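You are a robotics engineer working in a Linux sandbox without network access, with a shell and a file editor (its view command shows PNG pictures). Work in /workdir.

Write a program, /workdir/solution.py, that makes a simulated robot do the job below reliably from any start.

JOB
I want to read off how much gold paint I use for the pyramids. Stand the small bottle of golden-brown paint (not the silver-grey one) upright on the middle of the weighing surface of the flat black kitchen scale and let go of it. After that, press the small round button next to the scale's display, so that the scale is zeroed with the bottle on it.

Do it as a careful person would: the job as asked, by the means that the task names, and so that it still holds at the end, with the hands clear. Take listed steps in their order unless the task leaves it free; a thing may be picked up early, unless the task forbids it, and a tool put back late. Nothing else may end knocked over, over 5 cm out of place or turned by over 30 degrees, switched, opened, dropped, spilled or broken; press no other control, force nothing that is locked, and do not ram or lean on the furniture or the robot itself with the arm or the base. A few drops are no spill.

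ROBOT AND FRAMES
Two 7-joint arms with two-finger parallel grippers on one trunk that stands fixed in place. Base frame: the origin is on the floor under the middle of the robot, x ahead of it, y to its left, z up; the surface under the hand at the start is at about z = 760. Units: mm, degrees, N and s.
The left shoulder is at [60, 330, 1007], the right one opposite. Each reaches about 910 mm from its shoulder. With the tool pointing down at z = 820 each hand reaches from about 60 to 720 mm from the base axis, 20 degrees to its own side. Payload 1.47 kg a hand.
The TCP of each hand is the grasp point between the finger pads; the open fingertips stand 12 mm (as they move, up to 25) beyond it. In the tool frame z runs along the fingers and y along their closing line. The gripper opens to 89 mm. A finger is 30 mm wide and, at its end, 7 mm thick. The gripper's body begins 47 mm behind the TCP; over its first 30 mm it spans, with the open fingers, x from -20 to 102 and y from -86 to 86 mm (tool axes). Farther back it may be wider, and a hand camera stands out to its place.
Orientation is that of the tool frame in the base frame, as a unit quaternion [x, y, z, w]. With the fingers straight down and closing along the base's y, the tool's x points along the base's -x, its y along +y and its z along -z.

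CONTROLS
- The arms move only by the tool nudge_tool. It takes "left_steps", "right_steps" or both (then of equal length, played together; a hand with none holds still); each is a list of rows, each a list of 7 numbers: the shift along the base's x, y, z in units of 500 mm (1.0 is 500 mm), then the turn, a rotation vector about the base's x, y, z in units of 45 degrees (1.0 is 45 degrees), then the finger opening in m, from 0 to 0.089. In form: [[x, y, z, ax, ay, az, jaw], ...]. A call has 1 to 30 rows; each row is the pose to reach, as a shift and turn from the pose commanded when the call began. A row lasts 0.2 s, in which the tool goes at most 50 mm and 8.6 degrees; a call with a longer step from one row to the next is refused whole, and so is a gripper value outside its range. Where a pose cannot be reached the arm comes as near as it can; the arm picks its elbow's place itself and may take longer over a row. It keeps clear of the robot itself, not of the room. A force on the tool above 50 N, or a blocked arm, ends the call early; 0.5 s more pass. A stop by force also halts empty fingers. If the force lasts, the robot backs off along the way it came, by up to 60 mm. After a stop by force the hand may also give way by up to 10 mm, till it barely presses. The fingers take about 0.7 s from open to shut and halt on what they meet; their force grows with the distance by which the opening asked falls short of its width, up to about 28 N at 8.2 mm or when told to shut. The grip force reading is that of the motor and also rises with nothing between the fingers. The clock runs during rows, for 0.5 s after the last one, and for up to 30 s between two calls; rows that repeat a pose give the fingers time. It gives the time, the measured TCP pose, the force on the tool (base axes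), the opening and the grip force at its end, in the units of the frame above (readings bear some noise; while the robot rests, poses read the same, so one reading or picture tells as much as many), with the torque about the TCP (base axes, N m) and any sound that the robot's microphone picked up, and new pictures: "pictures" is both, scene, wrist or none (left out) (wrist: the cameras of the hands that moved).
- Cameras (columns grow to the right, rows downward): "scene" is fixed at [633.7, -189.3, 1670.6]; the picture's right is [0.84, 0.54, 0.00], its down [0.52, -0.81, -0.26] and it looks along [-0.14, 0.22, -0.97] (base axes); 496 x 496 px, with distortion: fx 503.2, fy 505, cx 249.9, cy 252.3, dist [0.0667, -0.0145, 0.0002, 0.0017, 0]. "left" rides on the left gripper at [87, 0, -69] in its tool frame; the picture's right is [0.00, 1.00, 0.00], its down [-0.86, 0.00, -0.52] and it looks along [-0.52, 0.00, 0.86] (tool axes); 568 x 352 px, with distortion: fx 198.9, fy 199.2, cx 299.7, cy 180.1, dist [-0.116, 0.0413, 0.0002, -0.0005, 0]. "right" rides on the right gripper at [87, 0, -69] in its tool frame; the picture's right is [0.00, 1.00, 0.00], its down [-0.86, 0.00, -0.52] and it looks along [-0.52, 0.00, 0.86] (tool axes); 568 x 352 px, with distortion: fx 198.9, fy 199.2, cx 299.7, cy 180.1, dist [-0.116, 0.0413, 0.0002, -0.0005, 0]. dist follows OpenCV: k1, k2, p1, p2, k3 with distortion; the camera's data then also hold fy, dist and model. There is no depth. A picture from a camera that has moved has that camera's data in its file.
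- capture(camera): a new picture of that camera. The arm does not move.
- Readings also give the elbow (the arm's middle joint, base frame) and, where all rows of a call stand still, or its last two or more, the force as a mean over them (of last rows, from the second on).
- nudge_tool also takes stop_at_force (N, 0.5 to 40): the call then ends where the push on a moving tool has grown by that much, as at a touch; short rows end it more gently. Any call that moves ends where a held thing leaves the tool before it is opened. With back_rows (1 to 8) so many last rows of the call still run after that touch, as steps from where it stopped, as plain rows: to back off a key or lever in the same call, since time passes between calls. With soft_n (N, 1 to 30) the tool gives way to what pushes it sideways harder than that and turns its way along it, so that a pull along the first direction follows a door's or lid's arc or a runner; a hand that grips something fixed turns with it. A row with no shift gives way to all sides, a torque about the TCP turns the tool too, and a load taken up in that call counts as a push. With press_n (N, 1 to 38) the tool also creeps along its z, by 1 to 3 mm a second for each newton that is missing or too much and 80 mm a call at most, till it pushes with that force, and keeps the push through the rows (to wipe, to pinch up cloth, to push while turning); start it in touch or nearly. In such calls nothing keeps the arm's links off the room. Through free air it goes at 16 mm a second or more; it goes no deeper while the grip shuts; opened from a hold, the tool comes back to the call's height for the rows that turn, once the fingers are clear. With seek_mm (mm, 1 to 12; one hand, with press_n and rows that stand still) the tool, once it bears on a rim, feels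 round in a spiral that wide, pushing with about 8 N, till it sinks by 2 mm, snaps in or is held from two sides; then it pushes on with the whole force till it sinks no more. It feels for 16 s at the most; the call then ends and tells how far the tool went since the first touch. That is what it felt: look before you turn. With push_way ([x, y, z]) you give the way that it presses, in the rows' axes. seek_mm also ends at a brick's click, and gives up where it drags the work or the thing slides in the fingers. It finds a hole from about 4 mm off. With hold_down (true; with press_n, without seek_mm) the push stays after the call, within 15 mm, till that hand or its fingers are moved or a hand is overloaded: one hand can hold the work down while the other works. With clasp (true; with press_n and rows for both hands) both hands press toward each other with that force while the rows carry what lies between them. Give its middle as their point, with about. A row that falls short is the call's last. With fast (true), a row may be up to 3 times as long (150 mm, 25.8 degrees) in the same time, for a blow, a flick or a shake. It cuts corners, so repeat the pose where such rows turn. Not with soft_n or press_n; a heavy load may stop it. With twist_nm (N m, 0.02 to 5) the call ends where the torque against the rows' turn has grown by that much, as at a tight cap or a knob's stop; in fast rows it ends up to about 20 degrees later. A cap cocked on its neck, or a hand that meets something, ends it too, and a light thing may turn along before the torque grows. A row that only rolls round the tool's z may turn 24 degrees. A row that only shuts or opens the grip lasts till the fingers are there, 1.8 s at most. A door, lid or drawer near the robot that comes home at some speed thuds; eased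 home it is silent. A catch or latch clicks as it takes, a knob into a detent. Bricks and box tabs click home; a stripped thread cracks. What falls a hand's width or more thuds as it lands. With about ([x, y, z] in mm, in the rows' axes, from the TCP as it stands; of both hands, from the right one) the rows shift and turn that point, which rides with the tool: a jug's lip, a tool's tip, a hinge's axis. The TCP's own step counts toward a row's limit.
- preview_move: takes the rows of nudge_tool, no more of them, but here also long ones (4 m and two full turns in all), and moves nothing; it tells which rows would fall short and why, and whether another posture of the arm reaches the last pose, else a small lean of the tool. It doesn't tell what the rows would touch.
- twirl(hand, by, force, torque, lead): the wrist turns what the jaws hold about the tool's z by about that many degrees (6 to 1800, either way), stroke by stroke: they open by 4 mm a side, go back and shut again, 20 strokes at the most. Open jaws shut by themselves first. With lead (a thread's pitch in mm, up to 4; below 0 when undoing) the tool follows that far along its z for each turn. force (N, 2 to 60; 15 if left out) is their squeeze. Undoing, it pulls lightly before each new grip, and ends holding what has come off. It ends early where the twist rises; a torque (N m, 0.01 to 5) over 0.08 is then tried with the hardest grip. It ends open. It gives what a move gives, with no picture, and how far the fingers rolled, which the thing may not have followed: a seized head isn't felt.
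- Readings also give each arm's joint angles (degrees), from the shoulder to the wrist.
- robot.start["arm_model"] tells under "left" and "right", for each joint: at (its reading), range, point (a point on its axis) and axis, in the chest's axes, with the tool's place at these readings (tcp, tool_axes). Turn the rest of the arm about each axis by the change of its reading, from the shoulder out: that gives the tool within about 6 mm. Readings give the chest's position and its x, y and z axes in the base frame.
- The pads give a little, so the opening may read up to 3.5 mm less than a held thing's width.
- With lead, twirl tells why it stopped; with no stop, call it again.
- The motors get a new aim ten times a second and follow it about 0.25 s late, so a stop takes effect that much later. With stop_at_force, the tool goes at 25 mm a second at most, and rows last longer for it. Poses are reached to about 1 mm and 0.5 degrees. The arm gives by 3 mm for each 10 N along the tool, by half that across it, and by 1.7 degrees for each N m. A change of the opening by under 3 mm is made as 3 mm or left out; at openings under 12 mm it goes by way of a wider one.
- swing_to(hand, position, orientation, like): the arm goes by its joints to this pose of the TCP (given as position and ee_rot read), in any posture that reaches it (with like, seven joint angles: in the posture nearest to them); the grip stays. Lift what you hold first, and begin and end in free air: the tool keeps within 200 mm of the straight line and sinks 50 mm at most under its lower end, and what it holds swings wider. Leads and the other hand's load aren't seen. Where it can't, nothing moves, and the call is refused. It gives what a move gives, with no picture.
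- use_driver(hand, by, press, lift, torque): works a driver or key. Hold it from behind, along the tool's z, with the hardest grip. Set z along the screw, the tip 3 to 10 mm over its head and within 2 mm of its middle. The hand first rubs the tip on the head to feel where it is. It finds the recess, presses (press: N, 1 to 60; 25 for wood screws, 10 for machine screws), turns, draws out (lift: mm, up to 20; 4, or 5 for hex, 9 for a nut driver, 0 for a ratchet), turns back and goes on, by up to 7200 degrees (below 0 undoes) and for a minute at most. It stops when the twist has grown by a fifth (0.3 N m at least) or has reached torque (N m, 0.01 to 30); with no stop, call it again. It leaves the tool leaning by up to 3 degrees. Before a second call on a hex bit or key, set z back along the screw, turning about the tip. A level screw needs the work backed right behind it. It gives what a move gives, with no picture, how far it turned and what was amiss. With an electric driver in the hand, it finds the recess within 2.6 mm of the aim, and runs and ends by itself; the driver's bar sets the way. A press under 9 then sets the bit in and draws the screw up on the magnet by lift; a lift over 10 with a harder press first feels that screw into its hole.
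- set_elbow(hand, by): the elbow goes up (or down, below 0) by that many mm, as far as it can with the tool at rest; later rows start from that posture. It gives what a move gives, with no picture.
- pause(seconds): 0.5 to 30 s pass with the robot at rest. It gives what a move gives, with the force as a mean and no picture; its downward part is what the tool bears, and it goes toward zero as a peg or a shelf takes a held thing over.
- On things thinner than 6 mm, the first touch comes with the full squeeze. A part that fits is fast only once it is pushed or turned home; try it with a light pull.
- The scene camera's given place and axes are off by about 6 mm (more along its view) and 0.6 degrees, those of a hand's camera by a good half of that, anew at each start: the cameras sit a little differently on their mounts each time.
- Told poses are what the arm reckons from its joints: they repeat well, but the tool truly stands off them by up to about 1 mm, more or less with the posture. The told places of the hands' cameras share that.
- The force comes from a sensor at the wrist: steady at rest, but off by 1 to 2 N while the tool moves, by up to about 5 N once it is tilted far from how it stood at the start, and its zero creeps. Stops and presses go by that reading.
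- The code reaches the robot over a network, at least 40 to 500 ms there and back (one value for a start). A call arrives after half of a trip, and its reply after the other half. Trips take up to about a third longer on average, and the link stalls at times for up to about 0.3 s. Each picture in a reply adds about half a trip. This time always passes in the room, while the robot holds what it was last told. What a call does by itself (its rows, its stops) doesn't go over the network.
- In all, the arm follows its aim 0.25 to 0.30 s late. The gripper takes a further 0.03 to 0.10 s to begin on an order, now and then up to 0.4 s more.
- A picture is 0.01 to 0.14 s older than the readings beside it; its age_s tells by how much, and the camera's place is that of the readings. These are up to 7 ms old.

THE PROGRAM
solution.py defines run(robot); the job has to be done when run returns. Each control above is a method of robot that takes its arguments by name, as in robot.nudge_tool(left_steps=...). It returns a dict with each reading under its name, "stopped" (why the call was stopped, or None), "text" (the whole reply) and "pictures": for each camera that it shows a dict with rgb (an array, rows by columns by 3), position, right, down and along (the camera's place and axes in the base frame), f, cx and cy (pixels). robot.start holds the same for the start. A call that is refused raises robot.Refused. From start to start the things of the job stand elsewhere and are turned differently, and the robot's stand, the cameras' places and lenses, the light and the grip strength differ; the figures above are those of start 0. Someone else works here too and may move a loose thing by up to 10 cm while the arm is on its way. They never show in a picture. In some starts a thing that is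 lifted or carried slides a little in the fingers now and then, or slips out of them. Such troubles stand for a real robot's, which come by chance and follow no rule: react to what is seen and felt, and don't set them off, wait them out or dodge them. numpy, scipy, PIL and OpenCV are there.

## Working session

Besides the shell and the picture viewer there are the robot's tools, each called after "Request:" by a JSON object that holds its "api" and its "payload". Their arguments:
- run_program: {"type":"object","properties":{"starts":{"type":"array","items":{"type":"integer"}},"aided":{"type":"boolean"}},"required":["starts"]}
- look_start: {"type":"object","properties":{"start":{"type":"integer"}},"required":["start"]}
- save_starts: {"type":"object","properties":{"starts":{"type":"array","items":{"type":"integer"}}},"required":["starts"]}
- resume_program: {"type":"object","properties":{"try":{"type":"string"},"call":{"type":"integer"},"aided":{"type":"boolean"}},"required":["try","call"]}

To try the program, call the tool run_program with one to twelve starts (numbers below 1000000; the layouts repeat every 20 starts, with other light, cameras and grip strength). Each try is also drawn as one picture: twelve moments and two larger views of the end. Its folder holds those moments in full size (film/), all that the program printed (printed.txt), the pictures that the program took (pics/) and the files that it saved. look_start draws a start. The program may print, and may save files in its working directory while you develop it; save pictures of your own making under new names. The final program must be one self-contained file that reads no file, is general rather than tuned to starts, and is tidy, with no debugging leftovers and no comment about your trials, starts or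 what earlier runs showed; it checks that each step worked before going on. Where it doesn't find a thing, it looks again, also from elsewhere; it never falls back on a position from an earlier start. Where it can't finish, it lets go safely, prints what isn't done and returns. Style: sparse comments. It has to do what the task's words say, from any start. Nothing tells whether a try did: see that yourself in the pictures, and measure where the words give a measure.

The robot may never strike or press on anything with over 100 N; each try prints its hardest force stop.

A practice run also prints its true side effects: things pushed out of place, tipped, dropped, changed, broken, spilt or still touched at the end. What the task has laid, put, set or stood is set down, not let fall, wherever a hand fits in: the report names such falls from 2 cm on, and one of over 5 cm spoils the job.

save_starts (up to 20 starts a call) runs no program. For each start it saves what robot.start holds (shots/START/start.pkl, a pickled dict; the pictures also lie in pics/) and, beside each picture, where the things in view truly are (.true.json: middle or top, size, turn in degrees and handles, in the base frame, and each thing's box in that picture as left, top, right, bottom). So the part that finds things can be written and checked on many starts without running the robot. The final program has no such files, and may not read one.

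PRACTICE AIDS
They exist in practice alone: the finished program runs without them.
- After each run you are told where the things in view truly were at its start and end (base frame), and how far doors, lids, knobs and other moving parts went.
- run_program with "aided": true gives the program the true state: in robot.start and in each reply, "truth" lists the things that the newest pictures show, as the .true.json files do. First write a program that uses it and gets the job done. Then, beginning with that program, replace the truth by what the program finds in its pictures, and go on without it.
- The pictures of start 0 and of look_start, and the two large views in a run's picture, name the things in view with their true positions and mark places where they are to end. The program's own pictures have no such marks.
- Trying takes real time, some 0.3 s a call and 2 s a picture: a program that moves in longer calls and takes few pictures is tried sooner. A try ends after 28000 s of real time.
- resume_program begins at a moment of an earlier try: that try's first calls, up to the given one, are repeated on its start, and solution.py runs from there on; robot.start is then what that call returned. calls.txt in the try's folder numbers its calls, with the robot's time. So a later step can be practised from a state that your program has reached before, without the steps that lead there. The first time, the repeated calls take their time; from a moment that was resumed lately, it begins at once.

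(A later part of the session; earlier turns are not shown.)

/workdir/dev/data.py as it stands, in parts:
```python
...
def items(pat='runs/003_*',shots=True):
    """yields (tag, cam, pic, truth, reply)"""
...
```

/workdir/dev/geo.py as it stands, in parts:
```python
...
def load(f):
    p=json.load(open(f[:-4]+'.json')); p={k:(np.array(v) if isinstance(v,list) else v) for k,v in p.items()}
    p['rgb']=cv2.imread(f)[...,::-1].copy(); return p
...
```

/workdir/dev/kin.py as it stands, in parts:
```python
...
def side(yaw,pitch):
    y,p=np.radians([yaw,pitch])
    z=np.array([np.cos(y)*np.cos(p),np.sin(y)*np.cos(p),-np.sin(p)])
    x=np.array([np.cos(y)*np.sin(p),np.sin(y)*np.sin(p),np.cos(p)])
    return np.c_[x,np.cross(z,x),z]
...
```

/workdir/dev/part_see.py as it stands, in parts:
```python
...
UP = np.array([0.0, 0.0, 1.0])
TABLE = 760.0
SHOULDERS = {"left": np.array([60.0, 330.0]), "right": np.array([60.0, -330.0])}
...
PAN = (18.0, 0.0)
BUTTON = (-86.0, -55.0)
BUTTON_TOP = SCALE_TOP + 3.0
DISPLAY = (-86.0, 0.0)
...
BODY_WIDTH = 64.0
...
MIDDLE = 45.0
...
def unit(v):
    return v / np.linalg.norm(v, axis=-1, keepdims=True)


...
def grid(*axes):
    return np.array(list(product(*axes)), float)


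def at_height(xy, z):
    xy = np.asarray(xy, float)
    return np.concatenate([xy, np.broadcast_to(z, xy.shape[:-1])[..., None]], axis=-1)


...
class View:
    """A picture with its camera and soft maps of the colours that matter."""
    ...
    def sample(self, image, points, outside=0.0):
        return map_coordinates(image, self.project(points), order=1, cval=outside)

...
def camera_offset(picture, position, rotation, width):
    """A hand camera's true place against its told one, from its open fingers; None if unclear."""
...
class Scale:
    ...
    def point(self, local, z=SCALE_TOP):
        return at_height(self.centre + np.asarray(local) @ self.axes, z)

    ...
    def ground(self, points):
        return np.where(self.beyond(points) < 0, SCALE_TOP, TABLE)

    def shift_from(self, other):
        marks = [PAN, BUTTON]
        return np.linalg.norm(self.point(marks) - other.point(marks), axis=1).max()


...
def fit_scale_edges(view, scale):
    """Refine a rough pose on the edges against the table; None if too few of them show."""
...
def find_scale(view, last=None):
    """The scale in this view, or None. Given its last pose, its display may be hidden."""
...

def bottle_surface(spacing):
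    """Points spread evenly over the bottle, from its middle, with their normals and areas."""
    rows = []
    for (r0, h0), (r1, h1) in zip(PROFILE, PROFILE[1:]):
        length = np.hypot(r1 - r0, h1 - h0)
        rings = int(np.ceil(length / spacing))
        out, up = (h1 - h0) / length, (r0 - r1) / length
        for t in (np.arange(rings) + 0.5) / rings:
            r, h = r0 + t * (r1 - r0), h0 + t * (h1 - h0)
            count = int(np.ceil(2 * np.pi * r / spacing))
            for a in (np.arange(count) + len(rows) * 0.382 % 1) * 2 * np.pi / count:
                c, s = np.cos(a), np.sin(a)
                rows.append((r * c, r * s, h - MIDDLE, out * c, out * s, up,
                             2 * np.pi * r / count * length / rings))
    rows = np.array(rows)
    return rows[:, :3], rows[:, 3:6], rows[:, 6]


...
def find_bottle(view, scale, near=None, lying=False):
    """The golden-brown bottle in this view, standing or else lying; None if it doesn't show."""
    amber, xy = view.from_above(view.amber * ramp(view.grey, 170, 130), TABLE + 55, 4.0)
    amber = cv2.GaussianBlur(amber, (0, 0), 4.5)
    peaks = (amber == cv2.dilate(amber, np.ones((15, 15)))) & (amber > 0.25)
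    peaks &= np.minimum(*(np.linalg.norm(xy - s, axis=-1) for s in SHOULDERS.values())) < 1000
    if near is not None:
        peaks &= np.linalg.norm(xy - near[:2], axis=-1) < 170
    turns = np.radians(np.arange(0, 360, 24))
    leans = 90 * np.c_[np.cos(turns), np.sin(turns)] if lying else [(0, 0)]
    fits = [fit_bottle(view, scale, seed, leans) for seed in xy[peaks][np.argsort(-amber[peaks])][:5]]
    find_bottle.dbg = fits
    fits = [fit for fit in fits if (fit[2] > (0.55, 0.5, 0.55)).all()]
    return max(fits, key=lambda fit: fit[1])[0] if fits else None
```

View /workdir/dev/z.png

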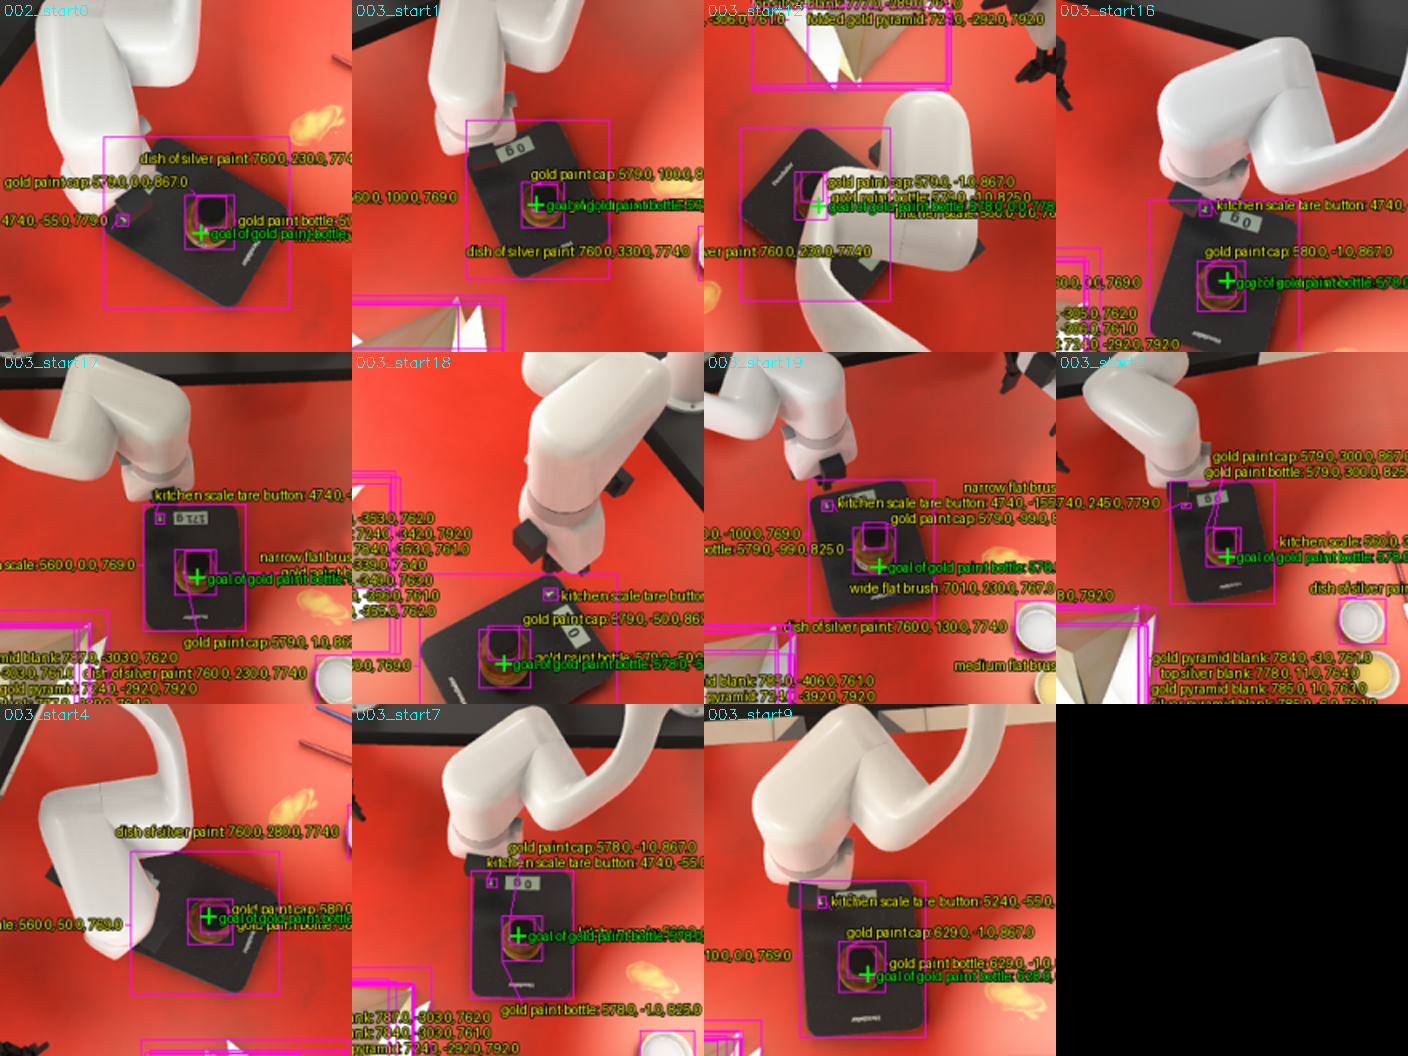

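```bash
cd /workdir && python3 - <<'EOF'
s=open('dev/part_see.py').read()
s=s.replace('(0.55, 0.5, 0.55)','(0.7, 0.55, 0.64)')
i=s.index('def bottle_surface')
s=s[:i]+'''def reads_zero(view, scale):
    """Whether the display shows 0 g; None if it is hidden, blurred or washed out."""
    across = np.arange(-28, 28.1, 0.5)
    cells = grid(np.arange(-4, 8), across).reshape(-1, len(across), 2)
    grey = view.sample(view.grey, scale.point(cells + DISPLAY))
    blank = cv2.morphologyEx(grey, cv2.MORPH_CLOSE, np.ones((1, 21)))
    ink = (1 - grey / (blank + 1e-6)).mean(axis=0)
    digit, letter = ink[(across > 3) & (across < 17)], ink[(across < -3) & (across > -17)]
    stroke = min(digit.max(), letter.max())
    hollow = (np.minimum(digit[:-12], digit[12:]) - digit[6:-6]).max()
    reads_zero.dbg = np.round([blank.min(), stroke, ink[np.abs(across) > 19].max() / stroke, hollow / stroke], 2)
    if blank.min() < 60 or stroke < 0.12:
        return None
    return bool(ink[np.abs(across) > 19].max() < 0.4 * stroke and hollow > 0.05 * stroke)


'''+s[i:]
open('dev/part_see.py','w').write(s)
EOF
cat > dev/part_act.py <<'EOF'


OPEN, GRIP, SHUT = 0.089, 0.050, 0.0
GRASP_HEIGHT = 52.0
CARRY_LEVEL = TABLE + GRASP_HEIGHT + 38.0
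SAFE_LEVEL = TABLE + 240.0
CENTRED = 8.0
ROUNDS = 14
SIDE = {"left": 1, "right": -1}
OTHER = {"left": "right", "right": "left"}
CAMERA_INWARD = np.diag([-1.0, -1.0, 1.0])


class Stuck(Exception):
    pass


def tool(yaw, pitch):
    """Tool axes for fingers that point along yaw and down by pitch, with the camera on top."""
    return Rotation.from_euler("ZYZ", [yaw, pitch + 90, 180], degrees=True).as_matrix()


def bearing(hand, point):
    dx, dy = point[:2] - SHOULDERS[hand]
    return np.degrees(np.arctan2(dy, dx))


def gap(a, b):
    return np.linalg.norm(a[:2] - b[:2])


class Job:
    def __init__(self, robot):
        self.robot = robot
        self.readings = robot.start
        self.offsets = {"scene": np.zeros(3), "left": None, "right": None}
        self.hand = "left"
        self.scale = self.bottle = None
        self.stood = self.zeroed = False

    def pose(self, hand):
        return (np.array(self.readings[hand + "_position"]),
                Rotation.from_quat(self.readings[hand + "_ee_rot"]).as_matrix())

    def width(self, hand):
        return self.readings[hand + "_width"]

    def holds(self, hand):
        return 1000 * GRIP + 3 < self.width(hand) < BODY_WIDTH + 6

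    def way_to(self, hand, position, rotation):
        here, axes = self.pose(hand)
        return position - here, Rotation.from_matrix(rotation @ axes.T).as_rotvec(degrees=True)

    def is_at(self, hand, position, rotation):
        return all(np.linalg.norm(v) < 5 for v in self.way_to(hand, position, rotation))

    def move(self, position, rotation, opening, step=30.0, **options):
        """Take the working hand straight to a pose; True if it got there."""
        shift, turn = self.way_to(self.hand, position, rotation)
        count = np.ceil(max(np.linalg.norm(shift) / step, np.linalg.norm(turn) / 8))
        shares = np.linspace(0, 1, int(np.clip(count, 1, 30)) + 1)[1:]
        rows = [np.r_[t * shift / 500, t * turn / 45, opening].tolist() for t in shares]
        self.readings = self.robot.nudge_tool(**{self.hand + "_steps": rows}, **options)
        return self.is_at(self.hand, position, rotation)

    def swing(self, hand, position, rotation, **options):
        if not self.is_at(hand, position, rotation):
            try:
                self.readings = self.robot.swing_to(
                    hand=hand, position=position.tolist(),
                    orientation=Rotation.from_matrix(rotation).as_quat().tolist(), **options)
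            except self.robot.Refused:
                return False
        return self.is_at(hand, position, rotation)

    def swing_over(self, hand, point):
        """Look down at a point from before it, in a posture from which the hand can reach out."""
        yaw = bearing(hand, point)
        rotation = tool(yaw, 45)
        position = at_height(point[:2] - 90 * unit(rotation[:2, 2]), SAFE_LEVEL)
        return self.swing(hand, position, rotation, like=[-yaw * SIDE[hand], 10, 0, 130, 0, 0, 0])

    def take_places(self, target):
        """The hand nearer to the target goes over the scale; the other watches from its side."""
        if gap(target, SHOULDERS[OTHER[self.hand]]) < gap(target, SHOULDERS[self.hand]) - 30:
            self.hand = OTHER[self.hand]
        watcher, pan = OTHER[self.hand], self.scale.point(PAN, SAFE_LEVEL)
        rotation = tool(-60 * SIDE[watcher], 75) @ CAMERA_INWARD
        for aside in (260, 260, 330, 400):
            watching = self.swing(watcher, pan + (-90, aside * SIDE[watcher], 0), rotation)
            if self.swing_over(self.hand, pan) and watching:
                return
        raise Stuck("the arms can't get to their places by the scale")

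    def look(self, camera):
        picture = self.robot.capture(camera=camera)["pictures"][camera]
        if self.offsets[camera] is None and self.width(camera) > 1000 * OPEN - 2:
            self.offsets[camera] = camera_offset(picture, *self.pose(camera), self.width(camera))
        return View(picture, np.zeros(3) if self.offsets[camera] is None else self.offsets[camera])

    def views(self, *cameras):
        """Pictures from these cameras as they stand, then from other places over the table."""
        for camera in cameras:
            yield self.look(camera)
        for hand in (self.hand, OTHER[self.hand]):
            if self.pose(hand)[0][2] < SAFE_LEVEL - 10:
                continue
            for x, y in ((550, 100), (750, 100), (700, 300), (550, 450)):
                if self.swing_over(hand, np.array([x, y * SIDE[hand]])):
                    yield self.look(hand)
                    yield self.look("scene")

    def find_things(self, *cameras):
        scale = None
        for view in self.views(*cameras):
            scale = find_scale(view, self.scale) or scale
            bottle = scale and find_bottle(view, scale)
            if bottle:
                self.scale, self.bottle = scale, bottle
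                return
        raise Stuck("I can't find the " + ("gold bottle" if scale else "scale"))

    def track_scale(self, *cameras):
        """Look for the scale anew; tells how far it is from where it was."""
        for view in self.views(*cameras):
            scale = find_scale(view, self.scale)
            if scale:
                self.scale, last = scale, self.scale
                return scale.shift_from(last)
        raise Stuck("I can't find the scale")

    def pick(self):
        """Close in on the bottle, looking on the way, then grip and lift it."""
        for distance, slack in ((130, 40), (65, 12), (0, 0)):
            aim = self.bottle.middle
            position, rotation = aim + (GRASP_HEIGHT - MIDDLE) * UP, tool(bearing(self.hand, aim), 30)
            if distance:
                self.move(position - distance * rotation[:, 2], rotation, OPEN)
                self.bottle = find_bottle(self.look(self.hand), self.scale, aim)
                if self.bottle is None or gap(self.bottle.middle, aim) > slack:
                    return False
        if not self.move(position, rotation, OPEN, stop_at_force=8):
            return False
        self.move(position, rotation, GRIP)
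        if self.width(self.hand) < BODY_WIDTH - 5:
            return False
        return self.move(at_height(position[:2], CARRY_LEVEL), rotation, GRIP, step=13) and self.holds(self.hand)

    def carry(self):
        """Bring the bottle over the middle of the pan, following the scale if it is moved."""
        cameras = OTHER[self.hand], self.hand, "scene"
        self.track_scale(*cameras)
        for _ in range(4):
            pan = self.scale.point(PAN, CARRY_LEVEL)
            if not (self.move(pan, tool(bearing(self.hand, pan), 30), GRIP, step=20) and self.holds(self.hand)):
                return False
            if self.track_scale(*cameras) < 4:
                return True
        return False

    def set_down(self):
        """Lower the bottle by feel, open and draw back; True if it was held until it stood."""
        position, rotation = self.pose(self.hand)
        floor = at_height(position[:2], self.scale.ground(position) + GRASP_HEIGHT)
        for _ in range(4):
            if not self.holds(self.hand):
                break
            self.move(floor - 10 * UP, rotation, GRIP, step=3, stop_at_force=3)
            above, position = position, self.pose(self.hand)[0]
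            if position[2] < floor[2] + 2 or position[2] > above[2] - 2:
                break
        held = self.holds(self.hand)
        self.move(position, rotation, OPEN)
        return held

    def withdraw(self):
        position, rotation = self.pose(self.hand)
        if position[2] < SAFE_LEVEL - 10:
            position = position - 90 * rotation[:, 2]
            self.move(position, rotation, OPEN)
            self.move(at_height(position[:2], SAFE_LEVEL), rotation, OPEN)

    def press_tare(self):
        """Press the button with shut fingers; True once the display is seen to read zero."""
        rotation = tool(self.scale.yaw - 10 * SIDE[self.hand], 90) @ CAMERA_INWARD

        def over_button(height):
            return self.scale.point(BUTTON, BUTTON_TOP + height), rotation

        if not self.swing(self.hand, *over_button(SAFE_LEVEL - BUTTON_TOP)):
            raise Stuck("the button is out of reach")
        for height in (130, 50):
            self.move(*over_button(height), SHUT)
            if self.track_scale(self.hand, OTHER[self.hand]) > 15:
                return False
        self.move(*over_button(35), SHUT)
        self.move(*over_button(14), SHUT, step=2, stop_at_force=8)
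        self.move(*over_button(110), SHUT)
        self.readings = self.robot.pause(seconds=2.5)
        view = self.look(self.hand)
        self.scale = find_scale(view, self.scale) or self.scale
        zero = reads_zero(view, self.scale)
        print("display", zero, reads_zero.dbg)
        return bool(zero)

    def work(self):
        self.find_things("scene", "left", "right")
        self.hand = min(SHOULDERS, key=lambda hand: gap(self.bottle.middle, SHOULDERS[hand]))
        target = self.bottle.middle
        for _ in range(ROUNDS):
            self.take_places(target)
            self.find_things(self.hand, "scene", OTHER[self.hand])
            off = gap(self.bottle.middle, self.scale.point(PAN))
            print("round", self.hand, self.bottle.middle.round(), self.scale.centre.round(), round(self.scale.yaw, 1), round(off, 1))
            if not self.stood or off > CENTRED:
                self.zeroed = False
                target = self.bottle.middle
                self.take_places(target)
                arrived = self.pick() and self.carry()
                self.stood = self.set_down() and arrived
            elif not self.zeroed:
                target = self.scale.point(BUTTON)
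                self.take_places(target)
                self.zeroed = self.press_tare()
            else:
                return
            self.withdraw()
        raise Stuck("too many attempts failed")


def run(robot):
    job = Job(robot)
    try:
        job.work()
    except (Stuck, robot.Refused) as reason:
        if job.holds(job.hand):
            job.set_down()
        job.withdraw()
        print("Not done:", reason)
EOF
python3 - <<'EOF'
import sys; sys.path.insert(0,'/workdir/dev')
exec(open('/workdir/dev/part_see.py').read()+open('/workdir/dev/part_act.py').read())
import aided; print(np.abs(tool(25,40)-aided.tool(25,40)).max())
EOF
cat > dev/ev_disp.py <<'EOF'
import sys,collections; sys.path.insert(0,'dev')
from part_see import *; from data import items
cal={}
for tag,c,p,T,r in items(shots=False):
    step=tag.split(':')[1]; key=(tag.split(':')[0],c)
    if c!='scene' and key not in cal and r[c+'_width']>88:
        o=camera_offset(p,np.array(r[c+'_position']),Rotation.from_quat(r[c+'_ee_rot']).as_matrix(),r[c+'_width'])
        if o is not None: cal[key]=o
    if any(k in tag for k in ('t9:','t18:','t19:')) or step not in ('4','18','20','23'): continue
    t=T['kitchen scale']; v=View(p,cal.get(key,np.zeros(3))); sc=fit_scale_edges(v,Scale(t['centre'][:2],t['yaw']+90))
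    print(step,c,tag,reads_zero(v,sc),reads_zero.dbg)
EOF
python3 dev/ev_disp.py | sort -n
```

```text
1.6653345369377348e-16
4 left 003_start12:4 True [79.27  0.26  0.33  0.73]
4 left 003_start16:4 False [101.56   0.17   0.43   0.43]
4 left 003_start1:4 True [100.95   0.31   0.21   0.83]
4 left 003_start2:4 False [111.35   0.2    0.46   0.63]
4 left 003_start4:4 False [83.78  0.2   0.46  0.64]
4 left 003_start7:4 True [96.61  0.36  0.16  0.71]
4 right 003_start17:4 True [93.66  0.26  0.3   0.62]
18 left 003_start12:18 False [76.18  0.21  2.15  0.39]
18 left 003_start16:18 False [95.86  0.13  2.74  0.6 ]
18 left 003_start1:18 False [96.91  0.29  1.75  0.29]
18 left 003_start2:18 False [96.57  0.15  2.46  0.67]
18 left 003_start4:18 False [88.65  0.16  2.58  0.64]
18 left 003_start7:18 False [97.24  0.26  1.98  0.44]
18 right 003_start17:18 False [98.68  0.21  1.97  0.57]
20 left 003_start12:20 False [91.6   0.36  1.74  0.31]
20 left 003_start16:20 False [112.22   0.33   1.64   0.2 ]
20 left 003_start1:20 False [109.78   0.45   1.51   0.15]
20 left 003_start2:20 False [114.86   0.35   1.56   0.26]
20 left 003_start4:20 False [96.28  0.32  1.73  0.32]
20 left 003_start7:20 False [91.15  0.41  1.64  0.26]
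20 right 003_start17:20 False [111.34   0.35   1.49   0.48]
23 left 003_start12:23 False [96.23  0.36  1.83  0.14]
23 left 003_start16:23 False [110.42   0.3    1.81   0.32]
23 left 003_start1:23 False [104.12   0.42   1.6    0.26]
23 left 003_start2:23 False [103.04   0.35   1.58   0.24]
23 left 003_start4:23 False [104.98   0.31   1.74   0.33]
23 left 003_start7:23 True [9.991e+01 5.500e-01 5.000e-02 9.500e-01]
23 right 003_start17:23 False [100.48   0.36   1.46   0.49]
23 scene 003_start12:23 None [1.3154e+02 2.0000e-02 1.4750e+01 2.6000e-01]
23 scene 003_start16:23 False [104.26   0.18   2.18   0.57]
23 scene 003_start17:23 False [86.55  0.26  1.67  0.46]
23 scene 003_start1:23 False [99.74  0.23  1.74  0.55]
23 scene 003_start2:23 None [93.85  0.11  2.86  0.57]
23 scene 003_start4:23 None [  147.38     0.   52250.21  -536.84]
23 scene 003_start7:23 False [99.75  0.21  0.66  0.38]
```

```bash
cd /workdir && python3 - <<'EOF'
s=open('dev/part_see.py').read()
s=s.replace('''    reads_zero.dbg = np.round([blank.min(), stroke, ink[np.abs(across) > 19].max() / stroke, hollow / stroke], 2)
''','''    ends = ink[np.abs(np.abs(across) - 22) < 3].max()
    reads_zero.dbg = np.round([blank.min(), stroke, ends / stroke, hollow / stroke], 2)
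''')
s=s.replace("return bool(ink[np.abs(across) > 19].max() < 0.4 * stroke and hollow > 0.05 * stroke)","return bool(ends < 0.5 * stroke and hollow > 0.3 * stroke)")
open('dev/part_see.py','w').write(s)
EOF
python3 dev/ev_disp.py | sort -n | awk '{print $1,$2,$4,$7,$8}' | paste - - - - ; cat dev/part_see.py dev/part_act.py dev/logwrap.py > solution.py
```

```text
4 left True 4.000e-02 7.300e-01]	4 left True 1.0000e-02 4.3000e-01]	4 left True 3.0000e-02 8.3000e-01]	4 left True 1.0000e-02 6.3000e-01]
4 left True 4.000e-02 6.400e-01]	4 left True 3.000e-02 7.100e-01]	4 right True 2.000e-02 6.200e-01]	18 left False 2.15 0.39]
18 left False 2.74 0.6	18 left False 1.75 0.29]	18 left False 2.46 0.67]	18 left False 2.58 0.64]
18 left False 1.98 0.44]	18 right False 1.97 0.57]	20 left False 1.74 0.31]	20 left False 1.64 0.2
20 left False 1.51 0.15]	20 left False 1.56 0.26]	20 left False 1.73 0.32]	20 left False 1.64 0.26]
20 right False 1.49 0.48]	23 left False 1.83 0.14]	23 left False 1.81 0.32]	23 left False 1.6 0.26]
23 left False 1.58 0.24]	23 left False 1.74 0.33]	23 left True 3.000e-02 9.500e-01]	23 right False 1.46 0.49]
23 scene None 1.4750e+01 2.6000e-01]	23 scene False 2.18 0.57]	23 scene False 1.67 0.46]	23 scene False 1.74 0.55]
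23 scene None 2.86 0.57]	23 scene None 0. 52250.21	23 scene True 3.000e-02 3.800e-01]	
```

Request:
{"api": "run_program", "payload": {"starts": [3,17,19], "aided": true}}

```text
start 3: the program ran to its end; ended at 69 s after 38 calls; force stops 0; side effects: none; picture: runs/005_start3/film.png
truly, at the start (base frame, mm): gold paint bottle middle [873.0, 49.0, 807.0], turned 67.0 degrees; kitchen scale pan top [578.0, 0.0, 778.0], turned -90.0 degrees; kitchen scale tare button middle [474.0, -55.0, 779.0], slid to -0.0 (shut 0.0, open 2.0); kitchen scale middle [560.0, 0.0, 769.0], turned -90.0 degrees; folded gold pyramid middle [724.0, -292.0, 792.0], its own corners [[847.0, -300.0, 767.0], [847.0, -291.0, 767.0], [661.0, -182.0, 762.0], [655.0, -398.0, 762.0]], 73% lying open; dish of silver paint middle [760.0, 230.0, 774.0], turned -90.0 degrees; wide flat brush middle [701.0, 330.0, 767.0], turned 2.0 degrees; top silver blank middle [777.0, -289.0, 764.0], its own corners [[676.0, -151.0, 764.0], [622.0, -360.0, 761.0], [834.0, -414.0, 767.0], [892.0, -209.0, 766.0]], 100% lying open; gold pyramid blank middle [785.0, -299.0, 763.0], its own corners [[650.0, -179.0, 762.0], [652.0, -392.0, 762.0], [863.0, -415.0, 764.0], [884.0, -201.0, 765.0]], 100% lying open; gold pyramid blank middle [784.0, -303.0, 761.0], its own corners [[654.0, -182.0, 761.0], [646.0, -402.0, 761.0], [865.0, -420.0, 762.0], [884.0, -199.0, 762.0]], 100% lying open; silver pyramid blank middle [785.0, -306.0, 761.0], its own corners [[653.0, -184.0, 760.0], [649.0, -406.0, 760.0], [862.0, -422.0, 762.0], [889.0, -204.0, 761.0]], 100% lying open; silver pyramid blank middle [787.0, -303.0, 762.0], its own corners [[658.0, -182.0, 761.0], [642.0, -395.0, 762.0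], [869.0, -418.0, 764.0], [891.0, -207.0, 764.0]], 100% lying open; silver pyramid blank middle [788.0, -305.0, 762.0], its own corners [[656.0, -184.0, 761.0], [648.0, -399.0, 761.0], [868.0, -420.0, 763.0], [892.0, -207.0, 763.0]], 100% lying open
truly, at the end (base frame, mm): gold paint bottle middle [580.0, -3.0, 825.0], turned 55.0 degrees; kitchen scale tare button middle [474.0, -55.0, 779.0], slid to -0.0 (shut 0.0, open 2.0); gold paint cap middle [580.0, -3.0, 867.0], turned 55.0 degrees; kitchen scale middle [560.0, 0.0, 769.0], turned -90.0 degrees; wide flat brush middle [701.0, 330.0, 767.0], turned 2.0 degrees; medium flat brush middle [706.0, 389.0, 766.0], turned -2.0 degrees; dish of silver paint middle [760.0, 230.0, 774.0], turned -90.0 degrees; narrow flat brush middle [696.0, 443.0, 766.0], turned 4.0 degrees; folded gold pyramid middle [724.0, -292.0, 792.0], its own corners [[847.0, -300.0, 767.0], [847.0, -291.0, 767.0], [661.0, -182.0, 762.0], [655.0, -398.0, 762.0]], 73% lying open; top silver blank middle [777.0, -289.0, 764.0], its own corners [[676.0, -151.0, 764.0], [622.0, -360.0, 761.0], [834.0, -414.0, 767.0], [892.0, -209.0, 766.0]], 100% lying open; dish of gold paint middle [860.0, 230.0, 774.0], turned -90.0 degrees; gold pyramid blank middle [785.0, -299.0, 763.0], its own corners [[650.0, -179.0, 762.0], [652.0, -392.0, 762.0], [863.0, -415.0, 764.0], [884.0, -201.0, 765.0]], 100% lying open; gold pyramid blank middle [784.0, -303.0, 761.0], its own corners [[654.0, -182.0, 761.0], [646.0, -402.0, 761.0], [865.0, -420.0, 762.0], [884.0, -199.0, 762.0]], 100% lying open
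truly, parts that move: kitchen scale tare button slides from 0 (shut) to 2 (open) mm: -0 at the start, -0 to 1.5 on the way, -0 at the end
round left [872.  50. 805.] [562.  -0.] 0.2 296.9
round left [582.  -4. 823.] [562.  -0.] 0.2 3.9
display True [1.2216e+02 3.9000e-01 2.0000e-02 7.8000e-01]
round right [583.  -4. 823.] [562.  -1.] -0.0 4.3

start 17: the program ran to its end; ended at 59 s after 39 calls; force stops 0; side effects: none; picture: runs/005_start17/film.png
truly, at the start (base frame, mm): gold paint bottle middle [876.0, -5.0, 807.0], turned 17.0 degrees; kitchen scale pan top [578.0, 0.0, 778.0], turned -90.0 degrees; kitchen scale tare button middle [474.0, -55.0, 779.0], slid to -0.0 (shut 0.0, open 2.0); kitchen scale middle [560.0, 0.0, 769.0], turned -90.0 degrees; folded gold pyramid middle [724.0, -292.0, 792.0], its own corners [[847.0, -300.0, 767.0], [847.0, -291.0, 767.0], [661.0, -182.0, 762.0], [655.0, -398.0, 762.0]], 73% lying open; dish of silver paint middle [760.0, 230.0, 774.0], turned -90.0 degrees; wide flat brush middle [701.0, 330.0, 767.0], turned 2.0 degrees
truly, at the end (base frame, mm): gold paint bottle middle [578.0, 2.0, 825.0], turned 29.0 degrees; kitchen scale pan top [578.0, 0.0, 778.0], turned -90.0 degrees; kitchen scale tare button middle [474.0, -55.0, 779.0], slid to -0.0 (shut 0.0, open 2.0); gold paint cap middle [578.0, 2.0, 867.0], turned 29.0 degrees; kitchen scale middle [560.0, 0.0, 769.0], turned -90.0 degrees; wide flat brush middle [701.0, 330.0, 767.0], turned 2.0 degrees; medium flat brush middle [706.0, 389.0, 766.0], turned -2.0 degrees; dish of silver paint middle [760.0, 230.0, 774.0], turned -90.0 degrees; narrow flat brush middle [696.0, 443.0, 766.0], turned 4.0 degrees; folded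 gold pyramid middle [724.0, -292.0, 792.0], its own corners [[847.0, -300.0, 767.0], [847.0, -291.0, 767.0], [661.0, -182.0, 762.0], [655.0, -398.0, 762.0]], 73% lying open; top silver blank middle [777.0, -289.0, 764.0], its own corners [[676.0, -151.0, 764.0], [622.0, -360.0, 761.0], [834.0, -414.0, 767.0], [892.0, -209.0, 766.0]], 100% lying open; dish of gold paint middle [860.0, 230.0, 774.0], turned -90.0 degrees; gold pyramid blank middle [785.0, -299.0, 763.0], its own corners [[650.0, -179.0, 762.0], [652.0, -392.0, 762.0], [863.0, -415.0, 764.0], [884.0, -201.0, 765.0]], 100% lying open; gold pyramid blank middle [784.0, -303.0, 761.0], its own corners [[654.0, -182.0, 761.0], [646.0, -402.0, 761.0], [865.0, -420.0, 762.0], [884.0, -199.0, 762.0]], 100% lying open
truly, parts that move: kitchen scale tare button slides from 0 (shut) to 2 (open) mm: -0 at the start, -0 to 1.5 on the way, -0 at the end
round right [874.  -2. 805.] [560.   3.] 0.2 296.2
round right [579.   4. 823.] [560.   2.] 0.1 2.6
display True [9.992e+01 4.900e-01 2.000e-02 8.600e-01]
round right [578.   6. 823.] [560.   2.] 0.2 3.0

start 19: the program ran to its end; ended at 63 s after 40 calls; force stops 0; side effects: none; picture: runs/005_start19/film.png
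truly, at the start (base frame, mm): gold paint bottle middle [906.0, -112.0, 807.0], turned -120.0 degrees; kitchen scale pan top [578.0, -100.0, 778.0], turned -90.0 degrees; kitchen scale tare button middle [474.0, -155.0, 779.0], slid to -0.0 (shut 0.0, open 2.0); kitchen scale middle [560.0, -100.0, 769.0], turned -90.0 degrees; wide flat brush middle [701.0, 230.0, 767.0], turned 2.0 degrees; dish of silver paint middle [760.0, 130.0, 774.0], turned -90.0 degrees; medium flat brush middle [706.0, 289.0, 766.0], turned -2.0 degrees; narrow flat brush middle [696.0, 343.0, 766.0], turned 4.0 degrees
truly, at the end (base frame, mm): gold paint bottle middle [578.0, -100.0, 825.0], turned -105.0 degrees; kitchen scale pan top [578.0, -100.0, 778.0], turned -90.0 degrees; kitchen scale tare button middle [474.0, -155.0, 779.0], slid to -0.0 (shut 0.0, open 2.0); gold paint cap middle [578.0, -100.0, 867.0], turned -105.0 degrees; kitchen scale middle [560.0, -100.0, 769.0], turned -90.0 degrees; wide flat brush middle [701.0, 230.0, 767.0], turned 2.0 degrees; medium flat brush middle [706.0, 289.0, 766.0], turned -2.0 degrees; dish of silver paint middle [760.0, 130.0, 774.0], turned -90.0 degrees; narrow flat brush middle [696.0, 343.0, 766.0], turned 4.0 degrees; folded gold pyramid middle [724.0, -392.0, 792.0], its own corners [[847.0, -400.0, 767.0], [847.0, -391.0, 767.0], [661.0, -282.0, 762.0], [655.0, -498.0, 762.0]], 73% lying open; dish of gold paint middle [860.0, 130.0, 774.0], turned -90.0 degrees; top silver blank middle [777.0, -389.0, 764.0], its own corners [[676.0, -251.0, 764.0], [622.0, -460.0, 761.0], [834.0, -514.0, 767.0], [892.0, -309.0, 766.0]], 100% lying open
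truly, parts that move: kitchen scale tare button slides from 0 (shut) to 2 (open) mm: -0 at the start, -0 to 1.5 on the way, -0 at the end
round right [ 904. -110.  805.] [562. -97.] -0.0 324.8
round right [580. -98. 823.] [562. -97.] -0.1 0.7
display True [9.87e+01 4.60e-01 2.00e-02 9.10e-01]
round right [580. -98. 823.] [562. -97.] 0.0 0.6
```

```bash
cd /workdir && cat >> dev/logwrap.py <<'EOF'
import builtins as _b
def print(*a):
    m=' '.join(map(str,a)); open('log.txt','a').write('## '+m+'\n')
    if m.startswith('Not done') or 'REFUSED' in m: _b.print(m[:300])
EOF
cat > dev/sumr.py <<'EOF'
import sys,glob,pickle,numpy as np,os
for d in sorted(glob.glob(sys.argv[1]),key=lambda s:(s.split('_')[0],int(s.split('start')[1]))):
    if not os.path.exists(d+'/rec.pkl'): print(d,'no rec'); continue
    R=pickle.load(open(d+'/rec.pkl','rb')); ev=[]; last={}; st=None; held=False
    for r in R:
        q=r['reply']
        if 'left_position' in q: st=q
        H=[h for h in ('left','right') if 53<st[h+'_width']<70]
        if q.get('stopped') and 'force on the tool changed' not in q['stopped']: ev.append(f"[{r['n']}]STOP {q['stopped'][:75]}")
        if q.get('heard') and q['heard']!='click': ev.append(f"[{r['n']}]heard {q['heard']}")
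        for n,t in r['truth'].items():
            if 'centre' not in t or 'cap' in n or 'button' in n: continue
            c=np.array(t['centre'])
            if n=='gold paint bottle':
                if t['tilt']>2: ev.append(f"[{r['n']}]tilt {t['tilt']}")
                if H:
                    o=c-st[H[0]+'_position']
                    if np.abs(o-[0,0,-5]).max()>3.5: ev.append(f"[{r['n']}]inhand {o.round()}")
                    held=True
                elif held: held=False
                elif n in last and np.linalg.norm(c-last[n])>5: ev.append(f"[{r['n']}]bottle {last[n]}->{c}")
            elif n in last and np.linalg.norm(c-last[n])>4: ev.append(f"[{r['n']}]{n} {last[n]}->{c} {t.get('yaw')}")
            last[n]=c
        T={**(T if r['n'] else {}),**r['truth']}
    log=open(d+'/log.txt').read()
    off=np.linalg.norm((last['gold paint bottle'][:2]-T['kitchen scale pan']['top'][:2])) if last else -1
    print(d.split('/')[1],f"n={len(R)} rounds={log.count('## round')} off={off:.0f} clicks={log.count('HEARD click')} zero={log.count('display True')}/{log.count('## display')}",'FAIL' if 'Not done' in log else '',*ev,sep=' ')
EOF
cat dev/part_see.py dev/part_act.py dev/logwrap.py > solution.py; python3 dev/sumr.py 'runs/00[35]_*'
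```

```text
Traceback (most recent call last):
  File "/workdir/dev/sumr.py", line 25, in <module>
    log=open(d+'/log.txt').read()
        ~~~~^^^^^^^^^^^^^^
FileNotFoundError: [Errno 2] No such file or directory: 'runs/003_start1/log.txt'
```

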